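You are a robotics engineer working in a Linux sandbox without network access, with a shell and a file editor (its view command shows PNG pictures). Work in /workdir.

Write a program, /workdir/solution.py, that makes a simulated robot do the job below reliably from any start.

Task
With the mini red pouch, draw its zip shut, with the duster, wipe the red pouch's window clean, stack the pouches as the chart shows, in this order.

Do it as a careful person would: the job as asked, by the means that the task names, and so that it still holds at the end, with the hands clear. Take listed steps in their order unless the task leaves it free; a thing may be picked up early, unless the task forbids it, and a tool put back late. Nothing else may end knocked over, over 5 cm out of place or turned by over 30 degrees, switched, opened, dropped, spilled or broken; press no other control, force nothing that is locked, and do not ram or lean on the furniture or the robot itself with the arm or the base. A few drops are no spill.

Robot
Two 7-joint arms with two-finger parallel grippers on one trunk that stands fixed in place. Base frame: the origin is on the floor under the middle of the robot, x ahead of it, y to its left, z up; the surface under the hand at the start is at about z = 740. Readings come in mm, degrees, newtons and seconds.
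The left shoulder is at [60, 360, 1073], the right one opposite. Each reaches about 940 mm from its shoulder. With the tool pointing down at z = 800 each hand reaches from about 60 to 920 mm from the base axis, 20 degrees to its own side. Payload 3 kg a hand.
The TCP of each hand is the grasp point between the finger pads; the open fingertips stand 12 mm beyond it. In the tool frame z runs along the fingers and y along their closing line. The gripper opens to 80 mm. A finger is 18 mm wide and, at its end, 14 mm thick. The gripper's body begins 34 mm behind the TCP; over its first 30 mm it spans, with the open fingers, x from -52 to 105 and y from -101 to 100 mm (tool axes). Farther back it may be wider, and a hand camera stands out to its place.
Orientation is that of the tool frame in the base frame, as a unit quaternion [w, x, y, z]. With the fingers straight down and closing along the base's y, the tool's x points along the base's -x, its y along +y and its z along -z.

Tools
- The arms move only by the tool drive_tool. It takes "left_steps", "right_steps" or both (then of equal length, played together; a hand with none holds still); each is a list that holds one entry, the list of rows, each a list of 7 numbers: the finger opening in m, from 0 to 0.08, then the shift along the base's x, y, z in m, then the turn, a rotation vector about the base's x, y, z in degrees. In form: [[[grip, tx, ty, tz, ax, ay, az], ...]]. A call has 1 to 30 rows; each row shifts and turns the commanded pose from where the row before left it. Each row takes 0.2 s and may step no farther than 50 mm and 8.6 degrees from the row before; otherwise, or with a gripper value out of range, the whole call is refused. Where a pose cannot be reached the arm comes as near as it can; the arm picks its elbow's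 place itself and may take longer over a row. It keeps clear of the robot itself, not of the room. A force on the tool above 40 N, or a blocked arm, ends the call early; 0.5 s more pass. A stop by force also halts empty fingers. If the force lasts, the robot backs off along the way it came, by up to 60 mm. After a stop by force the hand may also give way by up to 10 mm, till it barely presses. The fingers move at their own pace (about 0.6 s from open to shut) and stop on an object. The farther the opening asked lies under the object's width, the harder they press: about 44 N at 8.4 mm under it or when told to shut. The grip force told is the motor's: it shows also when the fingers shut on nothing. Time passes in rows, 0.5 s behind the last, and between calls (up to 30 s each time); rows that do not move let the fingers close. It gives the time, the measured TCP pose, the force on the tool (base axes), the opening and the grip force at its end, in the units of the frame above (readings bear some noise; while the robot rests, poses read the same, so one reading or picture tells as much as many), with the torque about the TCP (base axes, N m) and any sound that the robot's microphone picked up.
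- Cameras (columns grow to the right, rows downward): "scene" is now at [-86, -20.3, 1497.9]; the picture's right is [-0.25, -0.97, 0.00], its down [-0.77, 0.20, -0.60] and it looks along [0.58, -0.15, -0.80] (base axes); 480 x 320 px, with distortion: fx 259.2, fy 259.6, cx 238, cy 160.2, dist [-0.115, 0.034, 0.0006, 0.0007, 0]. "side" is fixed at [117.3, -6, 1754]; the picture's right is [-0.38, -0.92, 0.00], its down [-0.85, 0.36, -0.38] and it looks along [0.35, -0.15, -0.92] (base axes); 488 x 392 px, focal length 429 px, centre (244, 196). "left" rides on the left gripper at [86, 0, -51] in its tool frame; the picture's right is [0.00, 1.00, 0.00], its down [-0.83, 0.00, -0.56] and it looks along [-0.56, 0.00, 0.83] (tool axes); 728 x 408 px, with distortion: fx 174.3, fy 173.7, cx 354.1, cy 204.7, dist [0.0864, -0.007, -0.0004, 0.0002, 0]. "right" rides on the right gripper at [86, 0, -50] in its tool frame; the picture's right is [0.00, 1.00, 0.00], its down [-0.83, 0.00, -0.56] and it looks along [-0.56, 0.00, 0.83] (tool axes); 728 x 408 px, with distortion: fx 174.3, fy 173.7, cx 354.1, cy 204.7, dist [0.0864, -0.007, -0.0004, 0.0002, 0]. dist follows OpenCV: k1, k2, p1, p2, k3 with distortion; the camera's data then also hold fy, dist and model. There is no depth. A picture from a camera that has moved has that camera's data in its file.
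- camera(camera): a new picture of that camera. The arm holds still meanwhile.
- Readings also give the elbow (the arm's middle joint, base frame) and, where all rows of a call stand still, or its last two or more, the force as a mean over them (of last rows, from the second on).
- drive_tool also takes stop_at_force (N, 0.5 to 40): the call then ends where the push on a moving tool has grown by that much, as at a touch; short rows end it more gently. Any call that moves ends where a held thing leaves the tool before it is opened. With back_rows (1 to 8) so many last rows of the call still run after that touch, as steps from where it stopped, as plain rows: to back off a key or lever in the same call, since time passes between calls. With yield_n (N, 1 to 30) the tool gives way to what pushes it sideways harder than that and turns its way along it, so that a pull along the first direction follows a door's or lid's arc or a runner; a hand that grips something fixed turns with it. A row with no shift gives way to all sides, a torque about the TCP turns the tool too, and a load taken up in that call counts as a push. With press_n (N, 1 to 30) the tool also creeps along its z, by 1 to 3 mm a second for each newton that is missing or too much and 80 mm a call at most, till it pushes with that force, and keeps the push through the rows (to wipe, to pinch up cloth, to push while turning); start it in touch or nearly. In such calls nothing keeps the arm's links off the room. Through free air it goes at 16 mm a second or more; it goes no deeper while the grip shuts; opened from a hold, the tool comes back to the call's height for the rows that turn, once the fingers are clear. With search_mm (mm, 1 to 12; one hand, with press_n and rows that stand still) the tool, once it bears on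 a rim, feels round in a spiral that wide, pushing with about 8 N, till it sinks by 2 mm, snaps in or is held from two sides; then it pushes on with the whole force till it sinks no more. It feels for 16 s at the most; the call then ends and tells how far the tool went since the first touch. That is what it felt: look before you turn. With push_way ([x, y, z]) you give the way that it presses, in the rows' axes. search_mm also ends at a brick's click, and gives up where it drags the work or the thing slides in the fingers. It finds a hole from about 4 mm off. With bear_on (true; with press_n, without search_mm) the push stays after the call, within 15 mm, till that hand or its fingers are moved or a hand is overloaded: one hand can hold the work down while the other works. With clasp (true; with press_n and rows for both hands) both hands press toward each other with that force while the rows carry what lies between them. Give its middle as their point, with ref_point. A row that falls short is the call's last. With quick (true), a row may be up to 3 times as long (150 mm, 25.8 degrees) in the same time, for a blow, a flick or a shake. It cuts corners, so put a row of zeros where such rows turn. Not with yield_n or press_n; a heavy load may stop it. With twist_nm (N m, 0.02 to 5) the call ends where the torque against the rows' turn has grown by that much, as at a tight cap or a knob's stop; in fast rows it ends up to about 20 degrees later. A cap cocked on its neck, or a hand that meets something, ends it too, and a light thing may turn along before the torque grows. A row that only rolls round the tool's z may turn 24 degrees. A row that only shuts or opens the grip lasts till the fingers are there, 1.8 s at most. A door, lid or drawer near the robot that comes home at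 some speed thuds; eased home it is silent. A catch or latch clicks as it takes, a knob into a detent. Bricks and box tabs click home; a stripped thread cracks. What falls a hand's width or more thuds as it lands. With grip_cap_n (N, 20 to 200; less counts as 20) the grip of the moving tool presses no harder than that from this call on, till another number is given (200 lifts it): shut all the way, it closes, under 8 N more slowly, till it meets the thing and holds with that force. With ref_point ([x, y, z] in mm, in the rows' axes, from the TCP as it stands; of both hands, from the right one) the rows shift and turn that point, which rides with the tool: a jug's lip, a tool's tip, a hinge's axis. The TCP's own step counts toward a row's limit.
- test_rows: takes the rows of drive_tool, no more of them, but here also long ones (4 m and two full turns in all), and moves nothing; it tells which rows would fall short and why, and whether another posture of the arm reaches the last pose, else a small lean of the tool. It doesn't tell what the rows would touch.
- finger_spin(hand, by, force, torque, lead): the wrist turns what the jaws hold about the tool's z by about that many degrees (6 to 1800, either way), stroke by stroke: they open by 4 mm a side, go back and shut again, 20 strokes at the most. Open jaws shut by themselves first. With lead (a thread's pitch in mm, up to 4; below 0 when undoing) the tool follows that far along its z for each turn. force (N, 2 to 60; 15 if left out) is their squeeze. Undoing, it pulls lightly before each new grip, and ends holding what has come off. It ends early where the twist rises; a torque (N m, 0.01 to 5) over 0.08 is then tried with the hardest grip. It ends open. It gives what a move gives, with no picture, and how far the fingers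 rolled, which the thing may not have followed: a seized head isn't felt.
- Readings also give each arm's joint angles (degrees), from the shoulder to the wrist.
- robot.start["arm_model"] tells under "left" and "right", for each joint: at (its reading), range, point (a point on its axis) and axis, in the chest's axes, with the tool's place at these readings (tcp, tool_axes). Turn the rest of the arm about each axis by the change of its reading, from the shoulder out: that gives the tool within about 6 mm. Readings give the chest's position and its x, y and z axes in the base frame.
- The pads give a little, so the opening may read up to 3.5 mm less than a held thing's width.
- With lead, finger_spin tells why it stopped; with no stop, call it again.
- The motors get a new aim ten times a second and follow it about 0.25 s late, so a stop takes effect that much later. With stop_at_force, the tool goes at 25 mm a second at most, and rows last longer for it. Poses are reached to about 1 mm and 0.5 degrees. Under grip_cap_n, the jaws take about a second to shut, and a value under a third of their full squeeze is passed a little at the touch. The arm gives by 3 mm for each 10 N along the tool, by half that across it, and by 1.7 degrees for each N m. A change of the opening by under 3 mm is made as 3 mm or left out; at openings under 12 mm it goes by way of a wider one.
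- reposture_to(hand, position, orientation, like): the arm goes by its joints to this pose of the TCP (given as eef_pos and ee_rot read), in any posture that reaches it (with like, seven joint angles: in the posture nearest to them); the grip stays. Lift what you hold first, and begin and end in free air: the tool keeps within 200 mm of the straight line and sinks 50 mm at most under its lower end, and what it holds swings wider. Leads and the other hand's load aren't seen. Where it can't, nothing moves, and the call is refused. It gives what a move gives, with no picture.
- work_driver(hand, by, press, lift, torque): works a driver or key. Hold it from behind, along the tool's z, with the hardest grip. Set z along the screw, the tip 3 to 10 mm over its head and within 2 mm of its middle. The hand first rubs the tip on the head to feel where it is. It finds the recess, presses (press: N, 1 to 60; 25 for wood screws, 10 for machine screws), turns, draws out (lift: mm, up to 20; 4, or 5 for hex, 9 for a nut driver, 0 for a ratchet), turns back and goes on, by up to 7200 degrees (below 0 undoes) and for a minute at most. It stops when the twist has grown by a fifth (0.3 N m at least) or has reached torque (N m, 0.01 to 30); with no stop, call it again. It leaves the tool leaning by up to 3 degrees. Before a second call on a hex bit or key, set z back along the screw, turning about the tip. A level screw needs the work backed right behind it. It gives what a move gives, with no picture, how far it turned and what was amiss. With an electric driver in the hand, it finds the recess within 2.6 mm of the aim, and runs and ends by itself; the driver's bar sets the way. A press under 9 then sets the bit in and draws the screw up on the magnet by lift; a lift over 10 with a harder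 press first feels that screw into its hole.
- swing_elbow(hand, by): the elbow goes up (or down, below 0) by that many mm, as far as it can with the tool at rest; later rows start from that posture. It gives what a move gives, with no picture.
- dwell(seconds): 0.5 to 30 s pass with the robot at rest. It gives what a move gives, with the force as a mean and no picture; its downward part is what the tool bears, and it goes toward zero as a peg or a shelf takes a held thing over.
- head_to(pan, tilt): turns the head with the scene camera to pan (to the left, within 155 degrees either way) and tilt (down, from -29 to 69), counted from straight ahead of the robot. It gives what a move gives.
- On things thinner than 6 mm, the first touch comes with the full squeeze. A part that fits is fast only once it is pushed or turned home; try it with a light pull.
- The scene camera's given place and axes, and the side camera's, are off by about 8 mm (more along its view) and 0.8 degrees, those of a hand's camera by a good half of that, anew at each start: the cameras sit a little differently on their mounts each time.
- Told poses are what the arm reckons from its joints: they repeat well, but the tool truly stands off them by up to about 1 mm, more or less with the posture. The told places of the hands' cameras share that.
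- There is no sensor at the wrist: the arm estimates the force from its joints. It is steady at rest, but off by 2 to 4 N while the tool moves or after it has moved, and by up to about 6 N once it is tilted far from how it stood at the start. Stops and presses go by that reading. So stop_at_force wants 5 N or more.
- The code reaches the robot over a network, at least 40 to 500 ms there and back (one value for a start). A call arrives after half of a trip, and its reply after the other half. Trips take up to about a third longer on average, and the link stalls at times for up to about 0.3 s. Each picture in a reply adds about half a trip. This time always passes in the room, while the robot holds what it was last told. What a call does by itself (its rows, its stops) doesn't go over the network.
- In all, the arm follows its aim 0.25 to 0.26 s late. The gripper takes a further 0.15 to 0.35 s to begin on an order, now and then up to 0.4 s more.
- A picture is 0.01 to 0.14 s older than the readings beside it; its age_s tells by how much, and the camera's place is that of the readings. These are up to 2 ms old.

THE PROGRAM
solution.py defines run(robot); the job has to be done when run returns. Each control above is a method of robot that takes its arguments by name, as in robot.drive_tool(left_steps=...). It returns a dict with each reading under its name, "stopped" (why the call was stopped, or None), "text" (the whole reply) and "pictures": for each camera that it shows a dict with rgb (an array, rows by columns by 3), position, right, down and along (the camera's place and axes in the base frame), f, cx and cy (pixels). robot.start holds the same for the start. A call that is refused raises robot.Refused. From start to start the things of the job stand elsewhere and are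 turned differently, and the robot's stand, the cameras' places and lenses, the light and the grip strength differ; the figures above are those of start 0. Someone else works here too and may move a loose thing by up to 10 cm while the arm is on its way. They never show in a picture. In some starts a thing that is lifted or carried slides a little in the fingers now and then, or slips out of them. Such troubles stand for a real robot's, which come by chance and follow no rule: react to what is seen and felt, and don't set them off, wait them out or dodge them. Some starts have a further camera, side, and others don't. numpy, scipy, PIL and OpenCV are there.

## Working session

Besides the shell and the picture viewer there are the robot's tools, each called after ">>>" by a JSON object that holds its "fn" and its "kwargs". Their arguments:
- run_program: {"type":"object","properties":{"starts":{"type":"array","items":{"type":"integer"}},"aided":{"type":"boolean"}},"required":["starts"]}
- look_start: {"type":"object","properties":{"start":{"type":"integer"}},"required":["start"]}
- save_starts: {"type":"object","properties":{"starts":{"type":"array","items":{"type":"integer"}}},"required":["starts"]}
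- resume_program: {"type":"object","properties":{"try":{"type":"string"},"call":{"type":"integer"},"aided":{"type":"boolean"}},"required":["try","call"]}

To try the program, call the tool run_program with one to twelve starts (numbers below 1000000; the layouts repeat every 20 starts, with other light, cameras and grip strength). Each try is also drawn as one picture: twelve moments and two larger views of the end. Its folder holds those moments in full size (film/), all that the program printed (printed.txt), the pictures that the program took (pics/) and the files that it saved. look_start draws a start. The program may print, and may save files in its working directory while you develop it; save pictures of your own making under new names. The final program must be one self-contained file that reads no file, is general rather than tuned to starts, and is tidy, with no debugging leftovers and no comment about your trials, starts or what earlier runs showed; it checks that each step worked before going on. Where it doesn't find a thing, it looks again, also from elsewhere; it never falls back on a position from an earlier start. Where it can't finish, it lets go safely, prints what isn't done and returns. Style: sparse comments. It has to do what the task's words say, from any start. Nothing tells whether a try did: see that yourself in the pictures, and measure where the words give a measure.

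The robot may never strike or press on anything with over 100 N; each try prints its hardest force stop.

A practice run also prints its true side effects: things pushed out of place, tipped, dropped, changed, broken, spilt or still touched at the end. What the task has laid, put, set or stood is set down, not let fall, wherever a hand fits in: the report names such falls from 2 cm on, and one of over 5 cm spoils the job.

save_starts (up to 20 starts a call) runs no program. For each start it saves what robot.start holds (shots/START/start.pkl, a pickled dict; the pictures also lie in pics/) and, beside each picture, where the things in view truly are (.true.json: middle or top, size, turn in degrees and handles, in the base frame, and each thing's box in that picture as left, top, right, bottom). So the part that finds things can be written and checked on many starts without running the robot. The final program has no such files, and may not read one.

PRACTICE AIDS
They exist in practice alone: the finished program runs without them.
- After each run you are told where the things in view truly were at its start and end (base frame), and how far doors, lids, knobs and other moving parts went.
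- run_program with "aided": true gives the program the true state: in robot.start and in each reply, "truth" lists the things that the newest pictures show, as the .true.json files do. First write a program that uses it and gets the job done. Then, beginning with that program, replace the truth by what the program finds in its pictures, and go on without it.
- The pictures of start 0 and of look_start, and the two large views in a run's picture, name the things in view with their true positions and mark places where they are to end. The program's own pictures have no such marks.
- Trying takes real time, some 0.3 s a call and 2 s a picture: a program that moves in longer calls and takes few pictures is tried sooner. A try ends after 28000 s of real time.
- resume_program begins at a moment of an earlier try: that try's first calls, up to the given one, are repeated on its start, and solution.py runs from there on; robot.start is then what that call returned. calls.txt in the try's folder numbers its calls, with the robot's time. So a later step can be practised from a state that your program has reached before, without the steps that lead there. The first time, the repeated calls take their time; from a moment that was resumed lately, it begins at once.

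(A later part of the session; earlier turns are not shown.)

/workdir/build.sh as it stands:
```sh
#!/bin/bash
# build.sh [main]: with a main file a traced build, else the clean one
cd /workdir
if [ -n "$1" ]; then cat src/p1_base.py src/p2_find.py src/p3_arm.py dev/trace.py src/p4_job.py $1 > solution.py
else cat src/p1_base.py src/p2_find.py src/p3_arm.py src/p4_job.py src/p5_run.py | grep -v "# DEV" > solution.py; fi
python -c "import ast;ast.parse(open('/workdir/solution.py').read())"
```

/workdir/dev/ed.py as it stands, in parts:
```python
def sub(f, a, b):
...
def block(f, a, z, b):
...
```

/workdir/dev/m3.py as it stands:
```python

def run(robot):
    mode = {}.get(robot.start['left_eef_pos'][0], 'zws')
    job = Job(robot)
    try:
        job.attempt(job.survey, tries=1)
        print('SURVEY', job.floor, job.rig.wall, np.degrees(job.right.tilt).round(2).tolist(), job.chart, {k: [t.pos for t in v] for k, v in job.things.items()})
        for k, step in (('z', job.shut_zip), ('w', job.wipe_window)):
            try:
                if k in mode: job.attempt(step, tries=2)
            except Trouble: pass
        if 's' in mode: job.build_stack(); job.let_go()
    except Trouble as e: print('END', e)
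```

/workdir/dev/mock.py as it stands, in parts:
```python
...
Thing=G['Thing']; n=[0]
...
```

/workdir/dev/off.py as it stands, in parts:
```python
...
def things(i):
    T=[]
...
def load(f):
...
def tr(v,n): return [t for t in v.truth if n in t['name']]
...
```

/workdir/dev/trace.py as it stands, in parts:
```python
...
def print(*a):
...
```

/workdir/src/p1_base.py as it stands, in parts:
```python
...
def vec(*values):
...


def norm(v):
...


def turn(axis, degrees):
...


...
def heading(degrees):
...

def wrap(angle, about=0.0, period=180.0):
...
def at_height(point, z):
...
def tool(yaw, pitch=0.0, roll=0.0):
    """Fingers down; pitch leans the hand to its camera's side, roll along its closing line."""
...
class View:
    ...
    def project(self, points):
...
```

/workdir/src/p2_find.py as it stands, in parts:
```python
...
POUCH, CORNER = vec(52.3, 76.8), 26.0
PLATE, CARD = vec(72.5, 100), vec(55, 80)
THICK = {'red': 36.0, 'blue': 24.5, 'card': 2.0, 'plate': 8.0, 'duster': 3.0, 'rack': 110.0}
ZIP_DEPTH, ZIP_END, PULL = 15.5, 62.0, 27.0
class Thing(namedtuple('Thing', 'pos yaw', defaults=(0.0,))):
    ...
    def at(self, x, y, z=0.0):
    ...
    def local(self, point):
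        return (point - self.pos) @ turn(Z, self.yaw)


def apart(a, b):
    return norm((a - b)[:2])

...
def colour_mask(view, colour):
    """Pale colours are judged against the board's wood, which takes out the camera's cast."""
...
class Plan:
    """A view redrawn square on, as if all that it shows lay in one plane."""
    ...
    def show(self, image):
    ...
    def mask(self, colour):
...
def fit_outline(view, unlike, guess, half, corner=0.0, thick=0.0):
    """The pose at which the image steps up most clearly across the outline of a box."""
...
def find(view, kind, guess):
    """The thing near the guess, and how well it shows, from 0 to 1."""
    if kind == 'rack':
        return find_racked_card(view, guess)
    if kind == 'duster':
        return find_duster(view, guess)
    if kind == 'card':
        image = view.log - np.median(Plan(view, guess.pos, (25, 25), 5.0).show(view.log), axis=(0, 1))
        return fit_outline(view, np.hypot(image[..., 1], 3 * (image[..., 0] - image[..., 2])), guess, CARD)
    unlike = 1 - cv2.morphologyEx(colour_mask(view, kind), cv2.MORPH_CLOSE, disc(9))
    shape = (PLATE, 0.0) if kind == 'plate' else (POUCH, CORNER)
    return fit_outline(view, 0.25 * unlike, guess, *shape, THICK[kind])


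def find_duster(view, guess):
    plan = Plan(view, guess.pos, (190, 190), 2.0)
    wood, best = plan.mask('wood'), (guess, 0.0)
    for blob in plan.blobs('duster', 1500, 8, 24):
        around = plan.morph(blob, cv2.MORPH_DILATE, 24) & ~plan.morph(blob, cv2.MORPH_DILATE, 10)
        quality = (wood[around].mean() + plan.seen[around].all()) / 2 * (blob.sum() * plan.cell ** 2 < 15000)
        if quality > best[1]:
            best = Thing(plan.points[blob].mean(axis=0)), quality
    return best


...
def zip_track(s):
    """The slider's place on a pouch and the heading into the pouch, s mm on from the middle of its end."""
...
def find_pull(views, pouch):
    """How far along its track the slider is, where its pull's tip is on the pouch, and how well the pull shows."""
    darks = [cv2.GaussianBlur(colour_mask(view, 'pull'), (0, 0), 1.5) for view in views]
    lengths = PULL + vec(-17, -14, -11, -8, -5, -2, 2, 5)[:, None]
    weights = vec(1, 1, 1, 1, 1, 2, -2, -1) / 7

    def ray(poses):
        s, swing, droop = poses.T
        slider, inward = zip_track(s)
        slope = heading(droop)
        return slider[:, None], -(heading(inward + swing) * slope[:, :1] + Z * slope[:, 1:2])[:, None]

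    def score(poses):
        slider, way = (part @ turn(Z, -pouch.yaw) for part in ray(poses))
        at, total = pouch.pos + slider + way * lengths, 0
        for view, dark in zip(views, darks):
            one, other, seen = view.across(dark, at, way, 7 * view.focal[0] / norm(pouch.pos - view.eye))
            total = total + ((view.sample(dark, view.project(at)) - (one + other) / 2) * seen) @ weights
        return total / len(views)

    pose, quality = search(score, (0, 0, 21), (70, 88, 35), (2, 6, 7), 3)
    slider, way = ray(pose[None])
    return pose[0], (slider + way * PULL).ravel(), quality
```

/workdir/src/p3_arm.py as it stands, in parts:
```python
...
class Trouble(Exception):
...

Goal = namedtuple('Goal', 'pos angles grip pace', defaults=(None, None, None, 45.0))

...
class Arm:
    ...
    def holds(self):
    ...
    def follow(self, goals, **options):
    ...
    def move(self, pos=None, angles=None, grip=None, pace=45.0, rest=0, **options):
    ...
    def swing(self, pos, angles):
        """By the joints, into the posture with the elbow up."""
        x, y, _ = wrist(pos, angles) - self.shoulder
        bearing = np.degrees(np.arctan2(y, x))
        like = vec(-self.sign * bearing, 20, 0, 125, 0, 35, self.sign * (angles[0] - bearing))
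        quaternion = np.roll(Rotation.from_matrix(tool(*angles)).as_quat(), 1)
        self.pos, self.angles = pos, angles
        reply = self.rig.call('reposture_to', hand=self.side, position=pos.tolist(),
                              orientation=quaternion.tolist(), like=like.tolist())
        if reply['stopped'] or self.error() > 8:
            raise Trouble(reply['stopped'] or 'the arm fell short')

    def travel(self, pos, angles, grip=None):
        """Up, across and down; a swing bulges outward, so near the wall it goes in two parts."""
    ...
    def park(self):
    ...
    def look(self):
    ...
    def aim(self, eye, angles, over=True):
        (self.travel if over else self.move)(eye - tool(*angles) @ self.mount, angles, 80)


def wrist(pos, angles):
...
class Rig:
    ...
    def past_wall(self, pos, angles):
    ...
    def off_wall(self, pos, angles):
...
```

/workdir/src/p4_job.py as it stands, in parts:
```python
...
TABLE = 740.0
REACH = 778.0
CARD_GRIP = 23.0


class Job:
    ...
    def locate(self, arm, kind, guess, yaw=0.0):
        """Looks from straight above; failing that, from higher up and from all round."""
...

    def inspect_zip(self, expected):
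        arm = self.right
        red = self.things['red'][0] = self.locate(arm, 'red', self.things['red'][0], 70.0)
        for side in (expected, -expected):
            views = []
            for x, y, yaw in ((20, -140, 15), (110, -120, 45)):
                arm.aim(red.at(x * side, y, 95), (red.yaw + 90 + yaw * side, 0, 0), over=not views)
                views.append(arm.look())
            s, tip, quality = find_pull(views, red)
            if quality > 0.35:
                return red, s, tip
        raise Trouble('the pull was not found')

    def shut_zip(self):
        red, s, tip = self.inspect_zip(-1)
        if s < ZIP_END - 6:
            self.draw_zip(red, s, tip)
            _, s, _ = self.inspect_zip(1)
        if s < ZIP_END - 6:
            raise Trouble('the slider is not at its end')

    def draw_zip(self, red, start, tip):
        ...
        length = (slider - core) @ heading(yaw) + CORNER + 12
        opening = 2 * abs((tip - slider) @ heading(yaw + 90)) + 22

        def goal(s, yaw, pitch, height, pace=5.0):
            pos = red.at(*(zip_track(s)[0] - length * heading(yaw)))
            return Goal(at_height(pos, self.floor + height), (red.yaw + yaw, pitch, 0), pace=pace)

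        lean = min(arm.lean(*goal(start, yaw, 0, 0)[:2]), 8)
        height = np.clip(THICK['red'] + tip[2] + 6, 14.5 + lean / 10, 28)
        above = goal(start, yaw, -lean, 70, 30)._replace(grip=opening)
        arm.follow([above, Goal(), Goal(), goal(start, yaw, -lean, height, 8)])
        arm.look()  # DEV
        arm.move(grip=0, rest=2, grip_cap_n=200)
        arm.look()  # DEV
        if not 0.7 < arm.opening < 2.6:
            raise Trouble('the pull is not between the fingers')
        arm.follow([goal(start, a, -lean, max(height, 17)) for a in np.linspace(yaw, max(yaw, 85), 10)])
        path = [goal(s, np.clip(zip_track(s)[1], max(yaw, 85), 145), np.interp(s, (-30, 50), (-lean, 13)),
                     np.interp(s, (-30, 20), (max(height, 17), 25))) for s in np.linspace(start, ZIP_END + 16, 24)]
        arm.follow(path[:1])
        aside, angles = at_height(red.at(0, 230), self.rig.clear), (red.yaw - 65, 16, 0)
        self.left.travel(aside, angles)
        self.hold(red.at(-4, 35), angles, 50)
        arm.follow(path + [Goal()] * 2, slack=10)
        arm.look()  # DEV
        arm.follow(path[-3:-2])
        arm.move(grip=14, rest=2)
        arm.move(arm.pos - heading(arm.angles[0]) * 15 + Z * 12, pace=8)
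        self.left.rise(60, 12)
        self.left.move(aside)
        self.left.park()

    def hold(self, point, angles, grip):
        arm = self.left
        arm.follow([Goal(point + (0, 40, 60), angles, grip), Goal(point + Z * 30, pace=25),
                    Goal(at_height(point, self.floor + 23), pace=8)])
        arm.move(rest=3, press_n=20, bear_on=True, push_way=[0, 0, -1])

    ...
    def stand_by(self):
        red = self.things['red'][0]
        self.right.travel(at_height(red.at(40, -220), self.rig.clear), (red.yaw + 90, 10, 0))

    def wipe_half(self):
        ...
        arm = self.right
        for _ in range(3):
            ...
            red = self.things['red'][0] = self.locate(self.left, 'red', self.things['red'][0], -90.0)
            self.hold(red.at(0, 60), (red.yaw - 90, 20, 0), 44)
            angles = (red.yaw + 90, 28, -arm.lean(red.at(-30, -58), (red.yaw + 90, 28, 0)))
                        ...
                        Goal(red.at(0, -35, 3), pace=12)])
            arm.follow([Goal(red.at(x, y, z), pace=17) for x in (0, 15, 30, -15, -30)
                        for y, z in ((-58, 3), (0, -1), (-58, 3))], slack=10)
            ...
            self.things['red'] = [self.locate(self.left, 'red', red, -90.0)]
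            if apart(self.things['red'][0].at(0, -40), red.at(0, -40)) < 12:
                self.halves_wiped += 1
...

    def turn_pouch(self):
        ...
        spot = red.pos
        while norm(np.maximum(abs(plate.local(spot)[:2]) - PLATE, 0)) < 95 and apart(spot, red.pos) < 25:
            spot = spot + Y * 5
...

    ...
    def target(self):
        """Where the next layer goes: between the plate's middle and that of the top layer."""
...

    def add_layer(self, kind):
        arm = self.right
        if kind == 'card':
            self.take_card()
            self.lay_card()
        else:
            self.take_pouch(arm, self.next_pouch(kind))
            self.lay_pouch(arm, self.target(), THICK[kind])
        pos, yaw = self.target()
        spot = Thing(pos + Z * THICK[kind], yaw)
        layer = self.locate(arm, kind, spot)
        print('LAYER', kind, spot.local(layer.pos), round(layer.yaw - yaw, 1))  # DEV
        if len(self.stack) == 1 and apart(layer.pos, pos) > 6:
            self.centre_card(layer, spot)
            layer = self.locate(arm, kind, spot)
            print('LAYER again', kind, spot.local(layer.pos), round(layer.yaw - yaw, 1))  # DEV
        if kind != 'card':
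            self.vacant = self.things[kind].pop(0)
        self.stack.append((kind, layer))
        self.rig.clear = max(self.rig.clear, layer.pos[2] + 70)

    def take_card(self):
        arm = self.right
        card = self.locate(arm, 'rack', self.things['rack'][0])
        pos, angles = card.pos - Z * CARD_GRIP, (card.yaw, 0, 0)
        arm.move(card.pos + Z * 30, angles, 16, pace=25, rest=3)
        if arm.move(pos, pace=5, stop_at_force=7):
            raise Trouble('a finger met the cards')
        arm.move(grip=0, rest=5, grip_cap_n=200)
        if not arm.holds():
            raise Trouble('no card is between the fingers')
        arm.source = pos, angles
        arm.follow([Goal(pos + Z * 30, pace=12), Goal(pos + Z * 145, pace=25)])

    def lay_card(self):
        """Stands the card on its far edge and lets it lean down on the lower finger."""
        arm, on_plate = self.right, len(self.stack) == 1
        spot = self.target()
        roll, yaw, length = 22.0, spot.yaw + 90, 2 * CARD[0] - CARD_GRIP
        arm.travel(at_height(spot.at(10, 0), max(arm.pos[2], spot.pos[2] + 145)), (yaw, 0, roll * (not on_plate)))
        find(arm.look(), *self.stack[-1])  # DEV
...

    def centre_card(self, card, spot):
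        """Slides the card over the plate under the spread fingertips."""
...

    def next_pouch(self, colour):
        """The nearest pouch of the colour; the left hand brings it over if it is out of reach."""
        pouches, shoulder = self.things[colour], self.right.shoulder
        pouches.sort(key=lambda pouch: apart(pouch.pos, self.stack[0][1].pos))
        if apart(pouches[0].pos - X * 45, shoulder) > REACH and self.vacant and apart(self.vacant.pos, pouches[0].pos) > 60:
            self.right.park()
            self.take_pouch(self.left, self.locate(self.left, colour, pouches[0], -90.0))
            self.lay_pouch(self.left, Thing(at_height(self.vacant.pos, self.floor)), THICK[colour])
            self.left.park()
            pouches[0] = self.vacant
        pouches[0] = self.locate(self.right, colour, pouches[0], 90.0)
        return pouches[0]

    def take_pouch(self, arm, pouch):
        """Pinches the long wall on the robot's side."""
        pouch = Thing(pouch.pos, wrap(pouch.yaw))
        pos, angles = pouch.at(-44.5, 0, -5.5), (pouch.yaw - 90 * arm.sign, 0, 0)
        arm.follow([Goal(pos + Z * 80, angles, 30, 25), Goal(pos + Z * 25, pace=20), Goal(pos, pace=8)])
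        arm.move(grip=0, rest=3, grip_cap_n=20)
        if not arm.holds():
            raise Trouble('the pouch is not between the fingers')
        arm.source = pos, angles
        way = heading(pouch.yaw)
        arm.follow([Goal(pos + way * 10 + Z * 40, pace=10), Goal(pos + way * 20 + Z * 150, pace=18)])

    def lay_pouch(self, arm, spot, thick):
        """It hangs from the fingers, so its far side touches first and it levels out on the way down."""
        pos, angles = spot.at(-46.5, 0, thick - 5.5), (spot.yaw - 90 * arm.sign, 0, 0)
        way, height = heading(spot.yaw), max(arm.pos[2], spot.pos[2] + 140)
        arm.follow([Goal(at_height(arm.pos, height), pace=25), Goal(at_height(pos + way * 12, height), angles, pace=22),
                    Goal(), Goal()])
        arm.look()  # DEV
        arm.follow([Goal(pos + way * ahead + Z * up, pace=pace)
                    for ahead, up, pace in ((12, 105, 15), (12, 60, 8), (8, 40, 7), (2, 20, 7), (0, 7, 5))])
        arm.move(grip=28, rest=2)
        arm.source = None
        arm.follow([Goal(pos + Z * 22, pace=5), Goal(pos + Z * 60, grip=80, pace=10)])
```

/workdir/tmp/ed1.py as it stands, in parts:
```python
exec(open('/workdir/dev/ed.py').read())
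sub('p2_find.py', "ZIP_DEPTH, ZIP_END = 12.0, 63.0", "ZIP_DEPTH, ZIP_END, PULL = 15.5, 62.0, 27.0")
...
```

View /workdir/tmp/m1.png

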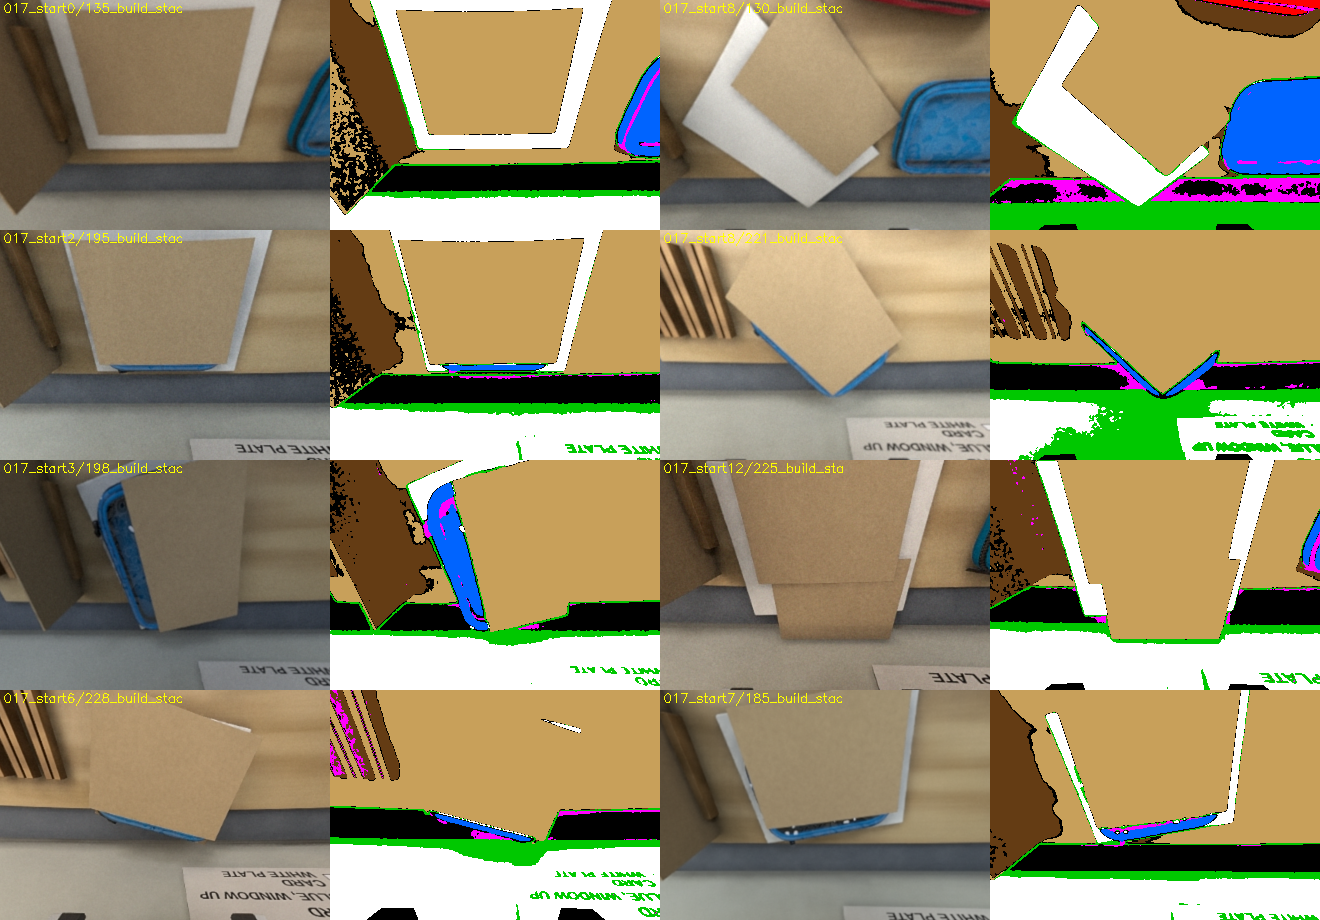

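```bash
cd /workdir && cp -r src tmp/src017 && cat > tmp/e.py <<'E'
exec(open('/workdir/dev/ed.py').read())
F,A,J='p2_find.py','p3_arm.py','p4_job.py'
sub(F,'''        image = view.log - np.median(Plan(view, guess.pos, (25, 25), 5.0).show(view.log), axis=(0, 1))
        return fit_outline(view, np.hypot(image[..., 1], 3 * (image[..., 0] - image[..., 2])), guess, CARD)
''','''        return find_flat_card(view, guess)
''')
sub(F,'def find_duster(','''def find_flat_card(view, guess):
    """It has nearly the board's colour, so only part of its outline shows well."""
    plan = Plan(view, guess.pos, (40, 40), 4.0)
    tan = plan.mask('wood')
    if not tan.any():
        return guess, 0.0
    image = view.log - np.median(plan.show(view.log)[tan], axis=0)
    card, quality = fit_outline(view, np.hypot(image[..., 1], 3 * (image[..., 0] - image[..., 2])), guess, CARD)
    return card, 1.3 * quality * Plan(view, card.pos, (36, 36), 4.0).mask('wood').mean()


def find_duster(''')
sub(F,'''    darks = [cv2.GaussianBlur(colour_mask(view, 'pull'), (0, 0), 1.5) for view in views]
''','''    band = pouch.pos + zip_track(np.arange(-110.0, 111, 4))[0] @ turn(Z, -pouch.yaw)
    darks = [cv2.polylines(colour_mask(view, 'pull'), [view.project(band).round().astype(np.int32)], False, 0.3, 8)
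             for view in views]
    darks = [cv2.GaussianBlur(dark, (0, 0), 1.5) for dark in darks]
''')
sub(F,'''        return (point - self.pos) @ turn(Z, self.yaw)
''','''        return (point - self.pos) @ turn(Z, self.yaw)

    def gap(self, half, point):
        return norm(np.maximum(abs(self.local(point)[:2]) - half, 0))
''')
sub(A,'''        """By the joints, into the posture with the elbow up."""
        x, y, _ = wrist(pos, angles) - self.shoulder
        bearing = np.degrees(np.arctan2(y, x))
        like = vec(-self.sign * bearing, 20, 0, 125, 0, 35, self.sign * (angles[0] - bearing))
''','''        """By the joints, with the elbow up, and outward where the hand leans that way."""
        x, y, _ = wrist(pos, angles) - self.shoulder
        bearing, out = np.degrees(np.arctan2(y, x)), 100 * max(0, -self.sign * tool(*angles)[1, 2])
        like = vec(-self.sign * bearing - out, 20, out, 125, 0, 35, self.sign * (angles[0] - bearing))
''')
sub(A,'''        (self.travel if over else self.move)(eye - tool(*angles) @ self.mount, angles, 80)
''','''        pos = eye - tool(*angles) @ self.mount
        pos = pos - (pos - self.shoulder) * (1, 1, 0) * max(0, 1 - REACH / apart(pos, self.shoulder))
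        (self.travel if over else self.move)(pos, angles, 80)
''')
sub(A,"Goal = namedtuple(","REACH = 778.0\nGoal = namedtuple(")
sub(J,"REACH = 778.0\nCARD_GRIP = 23.0\n","CARD_GRIP = 23.0\nPINCH = {'blue': 5.5, 'red': 12.0}\n")
block(J,'    def inspect_zip','    def shut_zip','''    def inspect_zip(self, expected):
        arm, others = self.right, [0.0, -expected, expected]
        red = self.things['red'][0] = self.locate(arm, 'red', self.things['red'][0], 70.0)
        for _ in range(5):
            views, (slider, inward) = [], zip_track(expected)
            for aside in (-38, 38):
                eye = red.at(*(slider - 72 * heading(inward + aside) + Z * 105))
                arm.aim(eye, (red.yaw + np.clip(inward + aside / 2, 45, 150), 0, 0), over=not views)
                views.append(arm.look())
            s, tip, quality = find_pull(views, red)
            if quality > 0.35 and abs(s - expected) < 20:
                return red, s, tip
            if quality < 0.35 and not others:
                break
            expected = s if quality > 0.35 else others.pop(0)
        raise Trouble('the pull was not found')

''')
sub(J,'self.inspect_zip(-1)','self.inspect_zip(-40.0)')
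sub(J,'self.inspect_zip(1)','self.inspect_zip(ZIP_END)')
sub(J,'''        height = np.clip(THICK['red'] + tip[2] + 6, 14.5 + lean / 10, 28)''','''        height = np.clip(THICK['red'] + tip[2], 14.5 + lean / 10, 24)''')
block(J,"        arm.follow([goal(start, a, -lean","        arm.follow(path + [Goal()] * 2",'''        arm.follow([goal(start, a, -lean, 17) for a in np.linspace(yaw, max(yaw, 85), 10)])
        path = [goal(s, np.clip(zip_track(s)[1], max(yaw, 85), 145), np.interp(s, (-30, 50), (-lean, 13)), 17)
                for s in np.linspace(start, ZIP_END + 16, 24)]
        arm.follow(path[:1])
        aside = at_height(red.at(0, 230), self.rig.clear)
        self.hold(red.at(-4, 35), (red.yaw - 65, 16, 0), 50, aside)
''')
sub(J,'''            return Goal(at_height(pos, self.floor + height), (red.yaw + yaw''','''            height = max(height, np.interp(self.things['plate'][0].gap(PLATE, pos), (12, 28), (23, 14)))
            return Goal(at_height(pos, self.floor + height), (red.yaw + yaw''')
sub(J,'''    def hold(self, point, angles, grip):
        arm = self.left
        arm.follow([Goal(point + (0, 40, 60), angles, grip),''','''    def hold(self, point, angles, grip, via):
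        arm = self.left
        arm.travel(via, angles)
        arm.follow([Goal(point + (0, 40, 60), grip=grip),''')
sub(J,"red.at(40, -220), self.rig.clear), (red.yaw + 90, 10, 0))","red.at(20, -200), self.rig.clear + 10), (red.yaw + 90, 28, 0))")
sub(J,"(red.yaw - 90, 20, 0), 44)","(red.yaw - 90, 20, 0), 44, red.at(0, 100, 110))")
sub(J,"for x in (0, 15, 30, -15, -30)","for x in (0, 15, 30, 22, 7, -7, -22, -30, -15)")
sub(J,"red.at(0, -40)) < 12","red.at(0, -40)) < 25")
sub(J,"norm(np.maximum(abs(plate.local(spot)[:2]) - PLATE, 0)) < 95","plate.gap(PLATE, spot) < 95")
block(J,'    def add_layer','    def centre_card','''    def add_layer(self, kind):
        arm = self.right
        if kind == 'card':
            self.take_card()
            self.lay_card()
        else:
            self.take_pouch(arm, kind, self.next_pouch(kind))
            self.lay_pouch(arm, kind, self.target())
        pos, yaw = self.target()
        spot = Thing(pos + Z * THICK[kind], yaw)
        layer = self.locate(arm, kind, spot)
        print('LAYER', kind, spot.local(layer.pos)[:2], round(layer.yaw - yaw, 1))  # DEV
        for _ in range(3):
            if apart(layer.pos, pos) < 9:
                break
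            if len(self.stack) == 1:
                self.centre_card(layer, spot)
            elif not self.square_up(kind, layer, spot):
                break
            layer = self.locate(arm, kind, spot)
            print('LAYER again', spot.local(layer.pos)[:2], round(layer.yaw - yaw, 1))  # DEV
        if kind != 'card':
            self.vacant = self.things[kind].pop(0)
        self.stack.append((kind, layer))
        self.rig.clear = max(self.rig.clear, layer.pos[2] + 70)

    def square_up(self, kind, layer, spot):
        """Pushes the edge that stands out most with the sides of both fingers, if the wall leaves room."""
        arm, off = self.right, spot.local(layer.pos)
        axis = int(abs(off[1]) > abs(off[0]))
        out = heading(spot.yaw + 90 * axis) * np.sign(off[axis])
        half, yaw = CARD if kind == 'card' else POUCH, wrap(spot.yaw + 90 * axis, 20)
        angles = (yaw, 12 * (out[0] > 0.5), 0)
        end = spot.pos + out * (half[axis] + 9) - Z * 3
        touch = end + out * (abs(off[axis]) + 40 * abs(np.radians(layer.yaw - spot.yaw)))
        if self.rig.past_wall(touch + out * 4, angles) > 0:
            return False
        arm.travel(touch + out * 10 + Z * 40, angles, 50)
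        arm.follow([Goal(touch + out * 10, pace=8), Goal(end, pace=3), Goal(), Goal(end + out * 6, pace=3),
                    Goal(end + out * 6 + Z * 40, pace=15)])
        return True

    def take_card(self):
        arm = self.right
        card = self.locate(arm, 'rack', self.things['rack'][0])
        if abs(card.pos[1] - arm.pos[1]) < 40:
            card = self.locate(arm, 'rack', Thing(card.pos + Y * 15))
        pos, angles = card.pos - Z * CARD_GRIP, (card.yaw, 0, 0)
        arm.move(card.pos + Z * 30, angles, 16, pace=25, rest=3)
        if arm.move(pos, pace=5, stop_at_force=7):
            raise Trouble('a finger met the cards')
        arm.move(grip=0, rest=5, grip_cap_n=200)
        if not arm.holds():
            raise Trouble('no card is between the fingers')
        arm.source = pos, angles
        arm.follow([Goal(pos + Z * 30, pace=12), Goal(pos + Z * 145, pace=25)])

    def lay_card(self):
        """Stands the card on its far edge and lets it lean down against the lower finger's pad."""
        arm, on_plate = self.right, len(self.stack) == 1
        spot = self.target()
        roll, yaw, width = 22.0, spot.yaw + 90, 2 * CARD[0]
        length = width - CARD_GRIP
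        arm.travel(at_height(spot.at(10, 0), max(arm.pos[2], spot.pos[2] + 145)), (yaw, 0, roll * (not on_plate)))
        find(arm.look(), *self.stack[-1])  # DEV
        if on_plate:
            arm.move(spot.at(0, 0, length + 35), pace=25)
            if not arm.move(spot.at(0, 0, length - 12), pace=1.2, stop_at_force=6):
                raise Trouble('the plate was not felt')
            length = arm.pos[2] - spot.pos[2]
        way, down = heading(spot.yaw), tool(yaw, 0, roll)[:, 2]
        foot = self.rig.off_wall(spot.at(50 if on_plate else 42, 0) - down * length, (yaw, 0, roll)) + down * length
        arm.follow([Goal(foot - down * length + Z * 25, (yaw, 0, roll), pace=20), Goal(foot - down * length + Z * 2, pace=6)])
        arm.move(grip=14)
        arm.source = None
        arm.follow([Goal(foot - down * (length + (106 - length) * k), grip=14 + 66 * k) for k in np.linspace(0.1, 1, 10)])

        def support(lean, ahead=0.0, upright=0.0):
            angles = (yaw, 0, np.interp(lean, (70, 84), (roll, 12 if on_plate else roll)) * (1 - upright))
            edge = foot + way * ahead + width * (Z * np.cos(np.radians(lean)) - way * np.sin(np.radians(lean)))
            return Goal(edge - tool(*angles) @ vec(0, 40, 4), angles, pace=4 if ahead else 9)

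        end, push = (83, 0.1) if on_plate else (89, CARD[0] - spot.local(foot)[0])
        for lean in (52, 60, 68, 76):  # DEV
            arm.follow([support(lean - 4), support(lean)])  # DEV
        arm.follow([support(lean) for lean in np.linspace(80, end, 3)] + [support(end, push), Goal()])
        arm.follow([support(end, push - 8, 1), support(end, -9, 1)])

''')
block(J,'    def next_pouch',None,'''    def next_pouch(self, colour):
        """The nearest pouch of the colour; the left hand brings it over if it is out of reach."""
        def far(pouch):
            return apart(pouch.pos - X * 45, self.right.shoulder) > REACH

        pouches = self.things[colour]
        pouches.sort(key=lambda pouch: (far(pouch) and not self.vacant, apart(pouch.pos, self.stack[0][1].pos)))
        pouches[0] = self.locate(self.right, colour, pouches[0], 90.0)
        if far(pouches[0]) and self.vacant and apart(self.vacant.pos, pouches[0].pos) > 60:
            self.right.park()
            self.take_pouch(self.left, colour, self.locate(self.left, colour, pouches[0], -90.0))
            self.lay_pouch(self.left, colour, Thing(at_height(self.vacant.pos, self.floor)))
            self.left.park()
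            pouches[0] = self.locate(self.right, colour, self.vacant, 90.0)
        return pouches[0]

    def take_pouch(self, arm, colour, pouch):
        """Pinches the long wall on the robot's side."""
        pouch = Thing(pouch.pos, wrap(pouch.yaw))
        pos, angles = pouch.at(-44.5, 0, -PINCH[colour]), (pouch.yaw - 90 * arm.sign, 0, 0)
        arm.follow([Goal(pos + Z * 80, angles, 30, 25), Goal(pos + Z * 30, pace=20), Goal(pos, pace=8)])
        arm.move(grip=0, rest=3, grip_cap_n=20)
        if not arm.holds():
            raise Trouble('the pouch is not between the fingers')
        arm.source = pos, angles
        way = heading(pouch.yaw)
        arm.follow([Goal(pos + way * 10 + Z * 40, pace=10), Goal(pos + way * 20 + Z * 150, pace=18)])

    def lay_pouch(self, arm, colour, spot):
        """It hangs from the fingers, so its far side touches first and it levels out on the way down."""
        pos, angles = spot.at(-46.5, 0, THICK[colour] - PINCH[colour]), (spot.yaw - 90 * arm.sign, 0, 0)
        way, height = heading(spot.yaw), max(arm.pos[2], spot.pos[2] + 140)
        arm.follow([Goal(at_height(arm.pos, height), pace=25), Goal(at_height(pos + way * 12, height), angles, pace=22),
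                    Goal(), Goal()])
        arm.look()  # DEV
        arm.follow([Goal(pos + way * ahead + Z * up, pace=pace)
                    for ahead, up, pace in ((12, 105, 15), (12, 60, 8), (8, 40, 7), (2, 20, 7), (0, 7, 5))])
        arm.move(grip=28, rest=2)
        arm.source = None
        arm.follow([Goal(pos + Z * 28, pace=5), Goal(pos + Z * 66, grip=80, pace=10)])
''')
E
python tmp/e.py && python dev/mk.py && ./build.sh dev/m3.py && cat > tmp/z3.py <<'E'
exec(open('/workdir/dev/off.py').read())
for s in (0,1,2,3,6,7,8,9,11,12):
    fs=sorted(glob.glob(f'runs/017_start{s}/*inspect_zip*.pkl')); o=[]
    for i,f in enumerate(fs):
        if 'locate' in f:
            v=load(f); red,_=find(v,'red',Thing(vec(*tr(v,'red')[0]['centre'][:2],785)))
            r=find_pull([load(fs[i+1]),load(fs[i+2])],red); o.append(f'{r[0]} {r[1].round()} {r[2]:.2f}')
    print(s,' | '.join(o))
E
python tmp/z3.py; for s in 0 9; do python dev/mock.py $s | grep -E '!!|mock time|Error|line |END' | cut -d']' -f1 | sort | uniq -c; done
```

```text
0 -39.5 [-66. -69. -17.] 0.62 | 72.5 [ 67. -69. -14.] 0.45 | 64.5 [ 74. -63. -30.] 0.39
1 -40.0 [-66. -68. -17.] 0.73 | -42.0 [-47. -87. -38.] 0.79 | 34.0 [ 42. -87. -39.] 0.50
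2 -39.5 [-66. -69. -18.] 0.76 | -39.5 [-52. -81. -38.] 0.81 | 32.0 [ 46. -72. -38.] 0.47
3 -40.0 [-66. -68. -19.] 0.74 | 63.5 [ 64. -34. -29.] 0.37 | -15.0 [-41. -74. -20.] 0.26
6 -38.5 [-65. -69. -18.] 0.72 | 53.5 [ 63. -48. -32.] 0.42
7 -38.0 [-64. -69. -16.] 0.71 | -43.5 [-37. -91. -34.] 0.79 | 54.5 [ 65. -45. -29.] 0.54
8 -38.5 [-65. -69. -18.] 0.70 | 59.0 [ 62. -36.  -7.] 0.42
9 -38.0 [-64. -69. -17.] 0.66 | 56.5 [ 65. -44. -30.] 0.37
11 -38.5 [-65. -69. -18.] 0.74 | 68.0 [ 63. -61. -38.] 0.43
12 -38.0 [-64. -69. -19.] 0.64 | -44.0 [-29. -84. -35.] 0.80 | 58.5 [ 65. -40. -28.] 0.54
      1    !! ['hands 11', 'right body z 759'
      1    !! ['hands 11', 'right body z 760'
      1    !! ['hands 12', 'right body z 759'
      1    !! ['hands 12', 'right body z 760'
      1    !! ['hands 13', 'right body z 759'
      1    !! ['hands 13', 'right body z 760'
      3    !! ['hands 7', 'right body z 759'
      1    !! ['hands 8', 'right body z 759'
      4    !! ['hands 8', 'right body z 760'
      1    !! ['hands 9', 'right body z 759'
      1    !! ['hands 9', 'right body z 760'
      1    !! ['right body z 759'
     19    !! ['right body z 760'
     36    !! ['right body z 761'
     36    !! ['right body z 762'
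     38    !! ['right body z 763'
     20    !! ['right body z 764'
      1 mock time 467.2999999999895 pictures 46
      1 @28 END not all things of the job were found
      1 mock time 37.79999999999998 pictures 10
```

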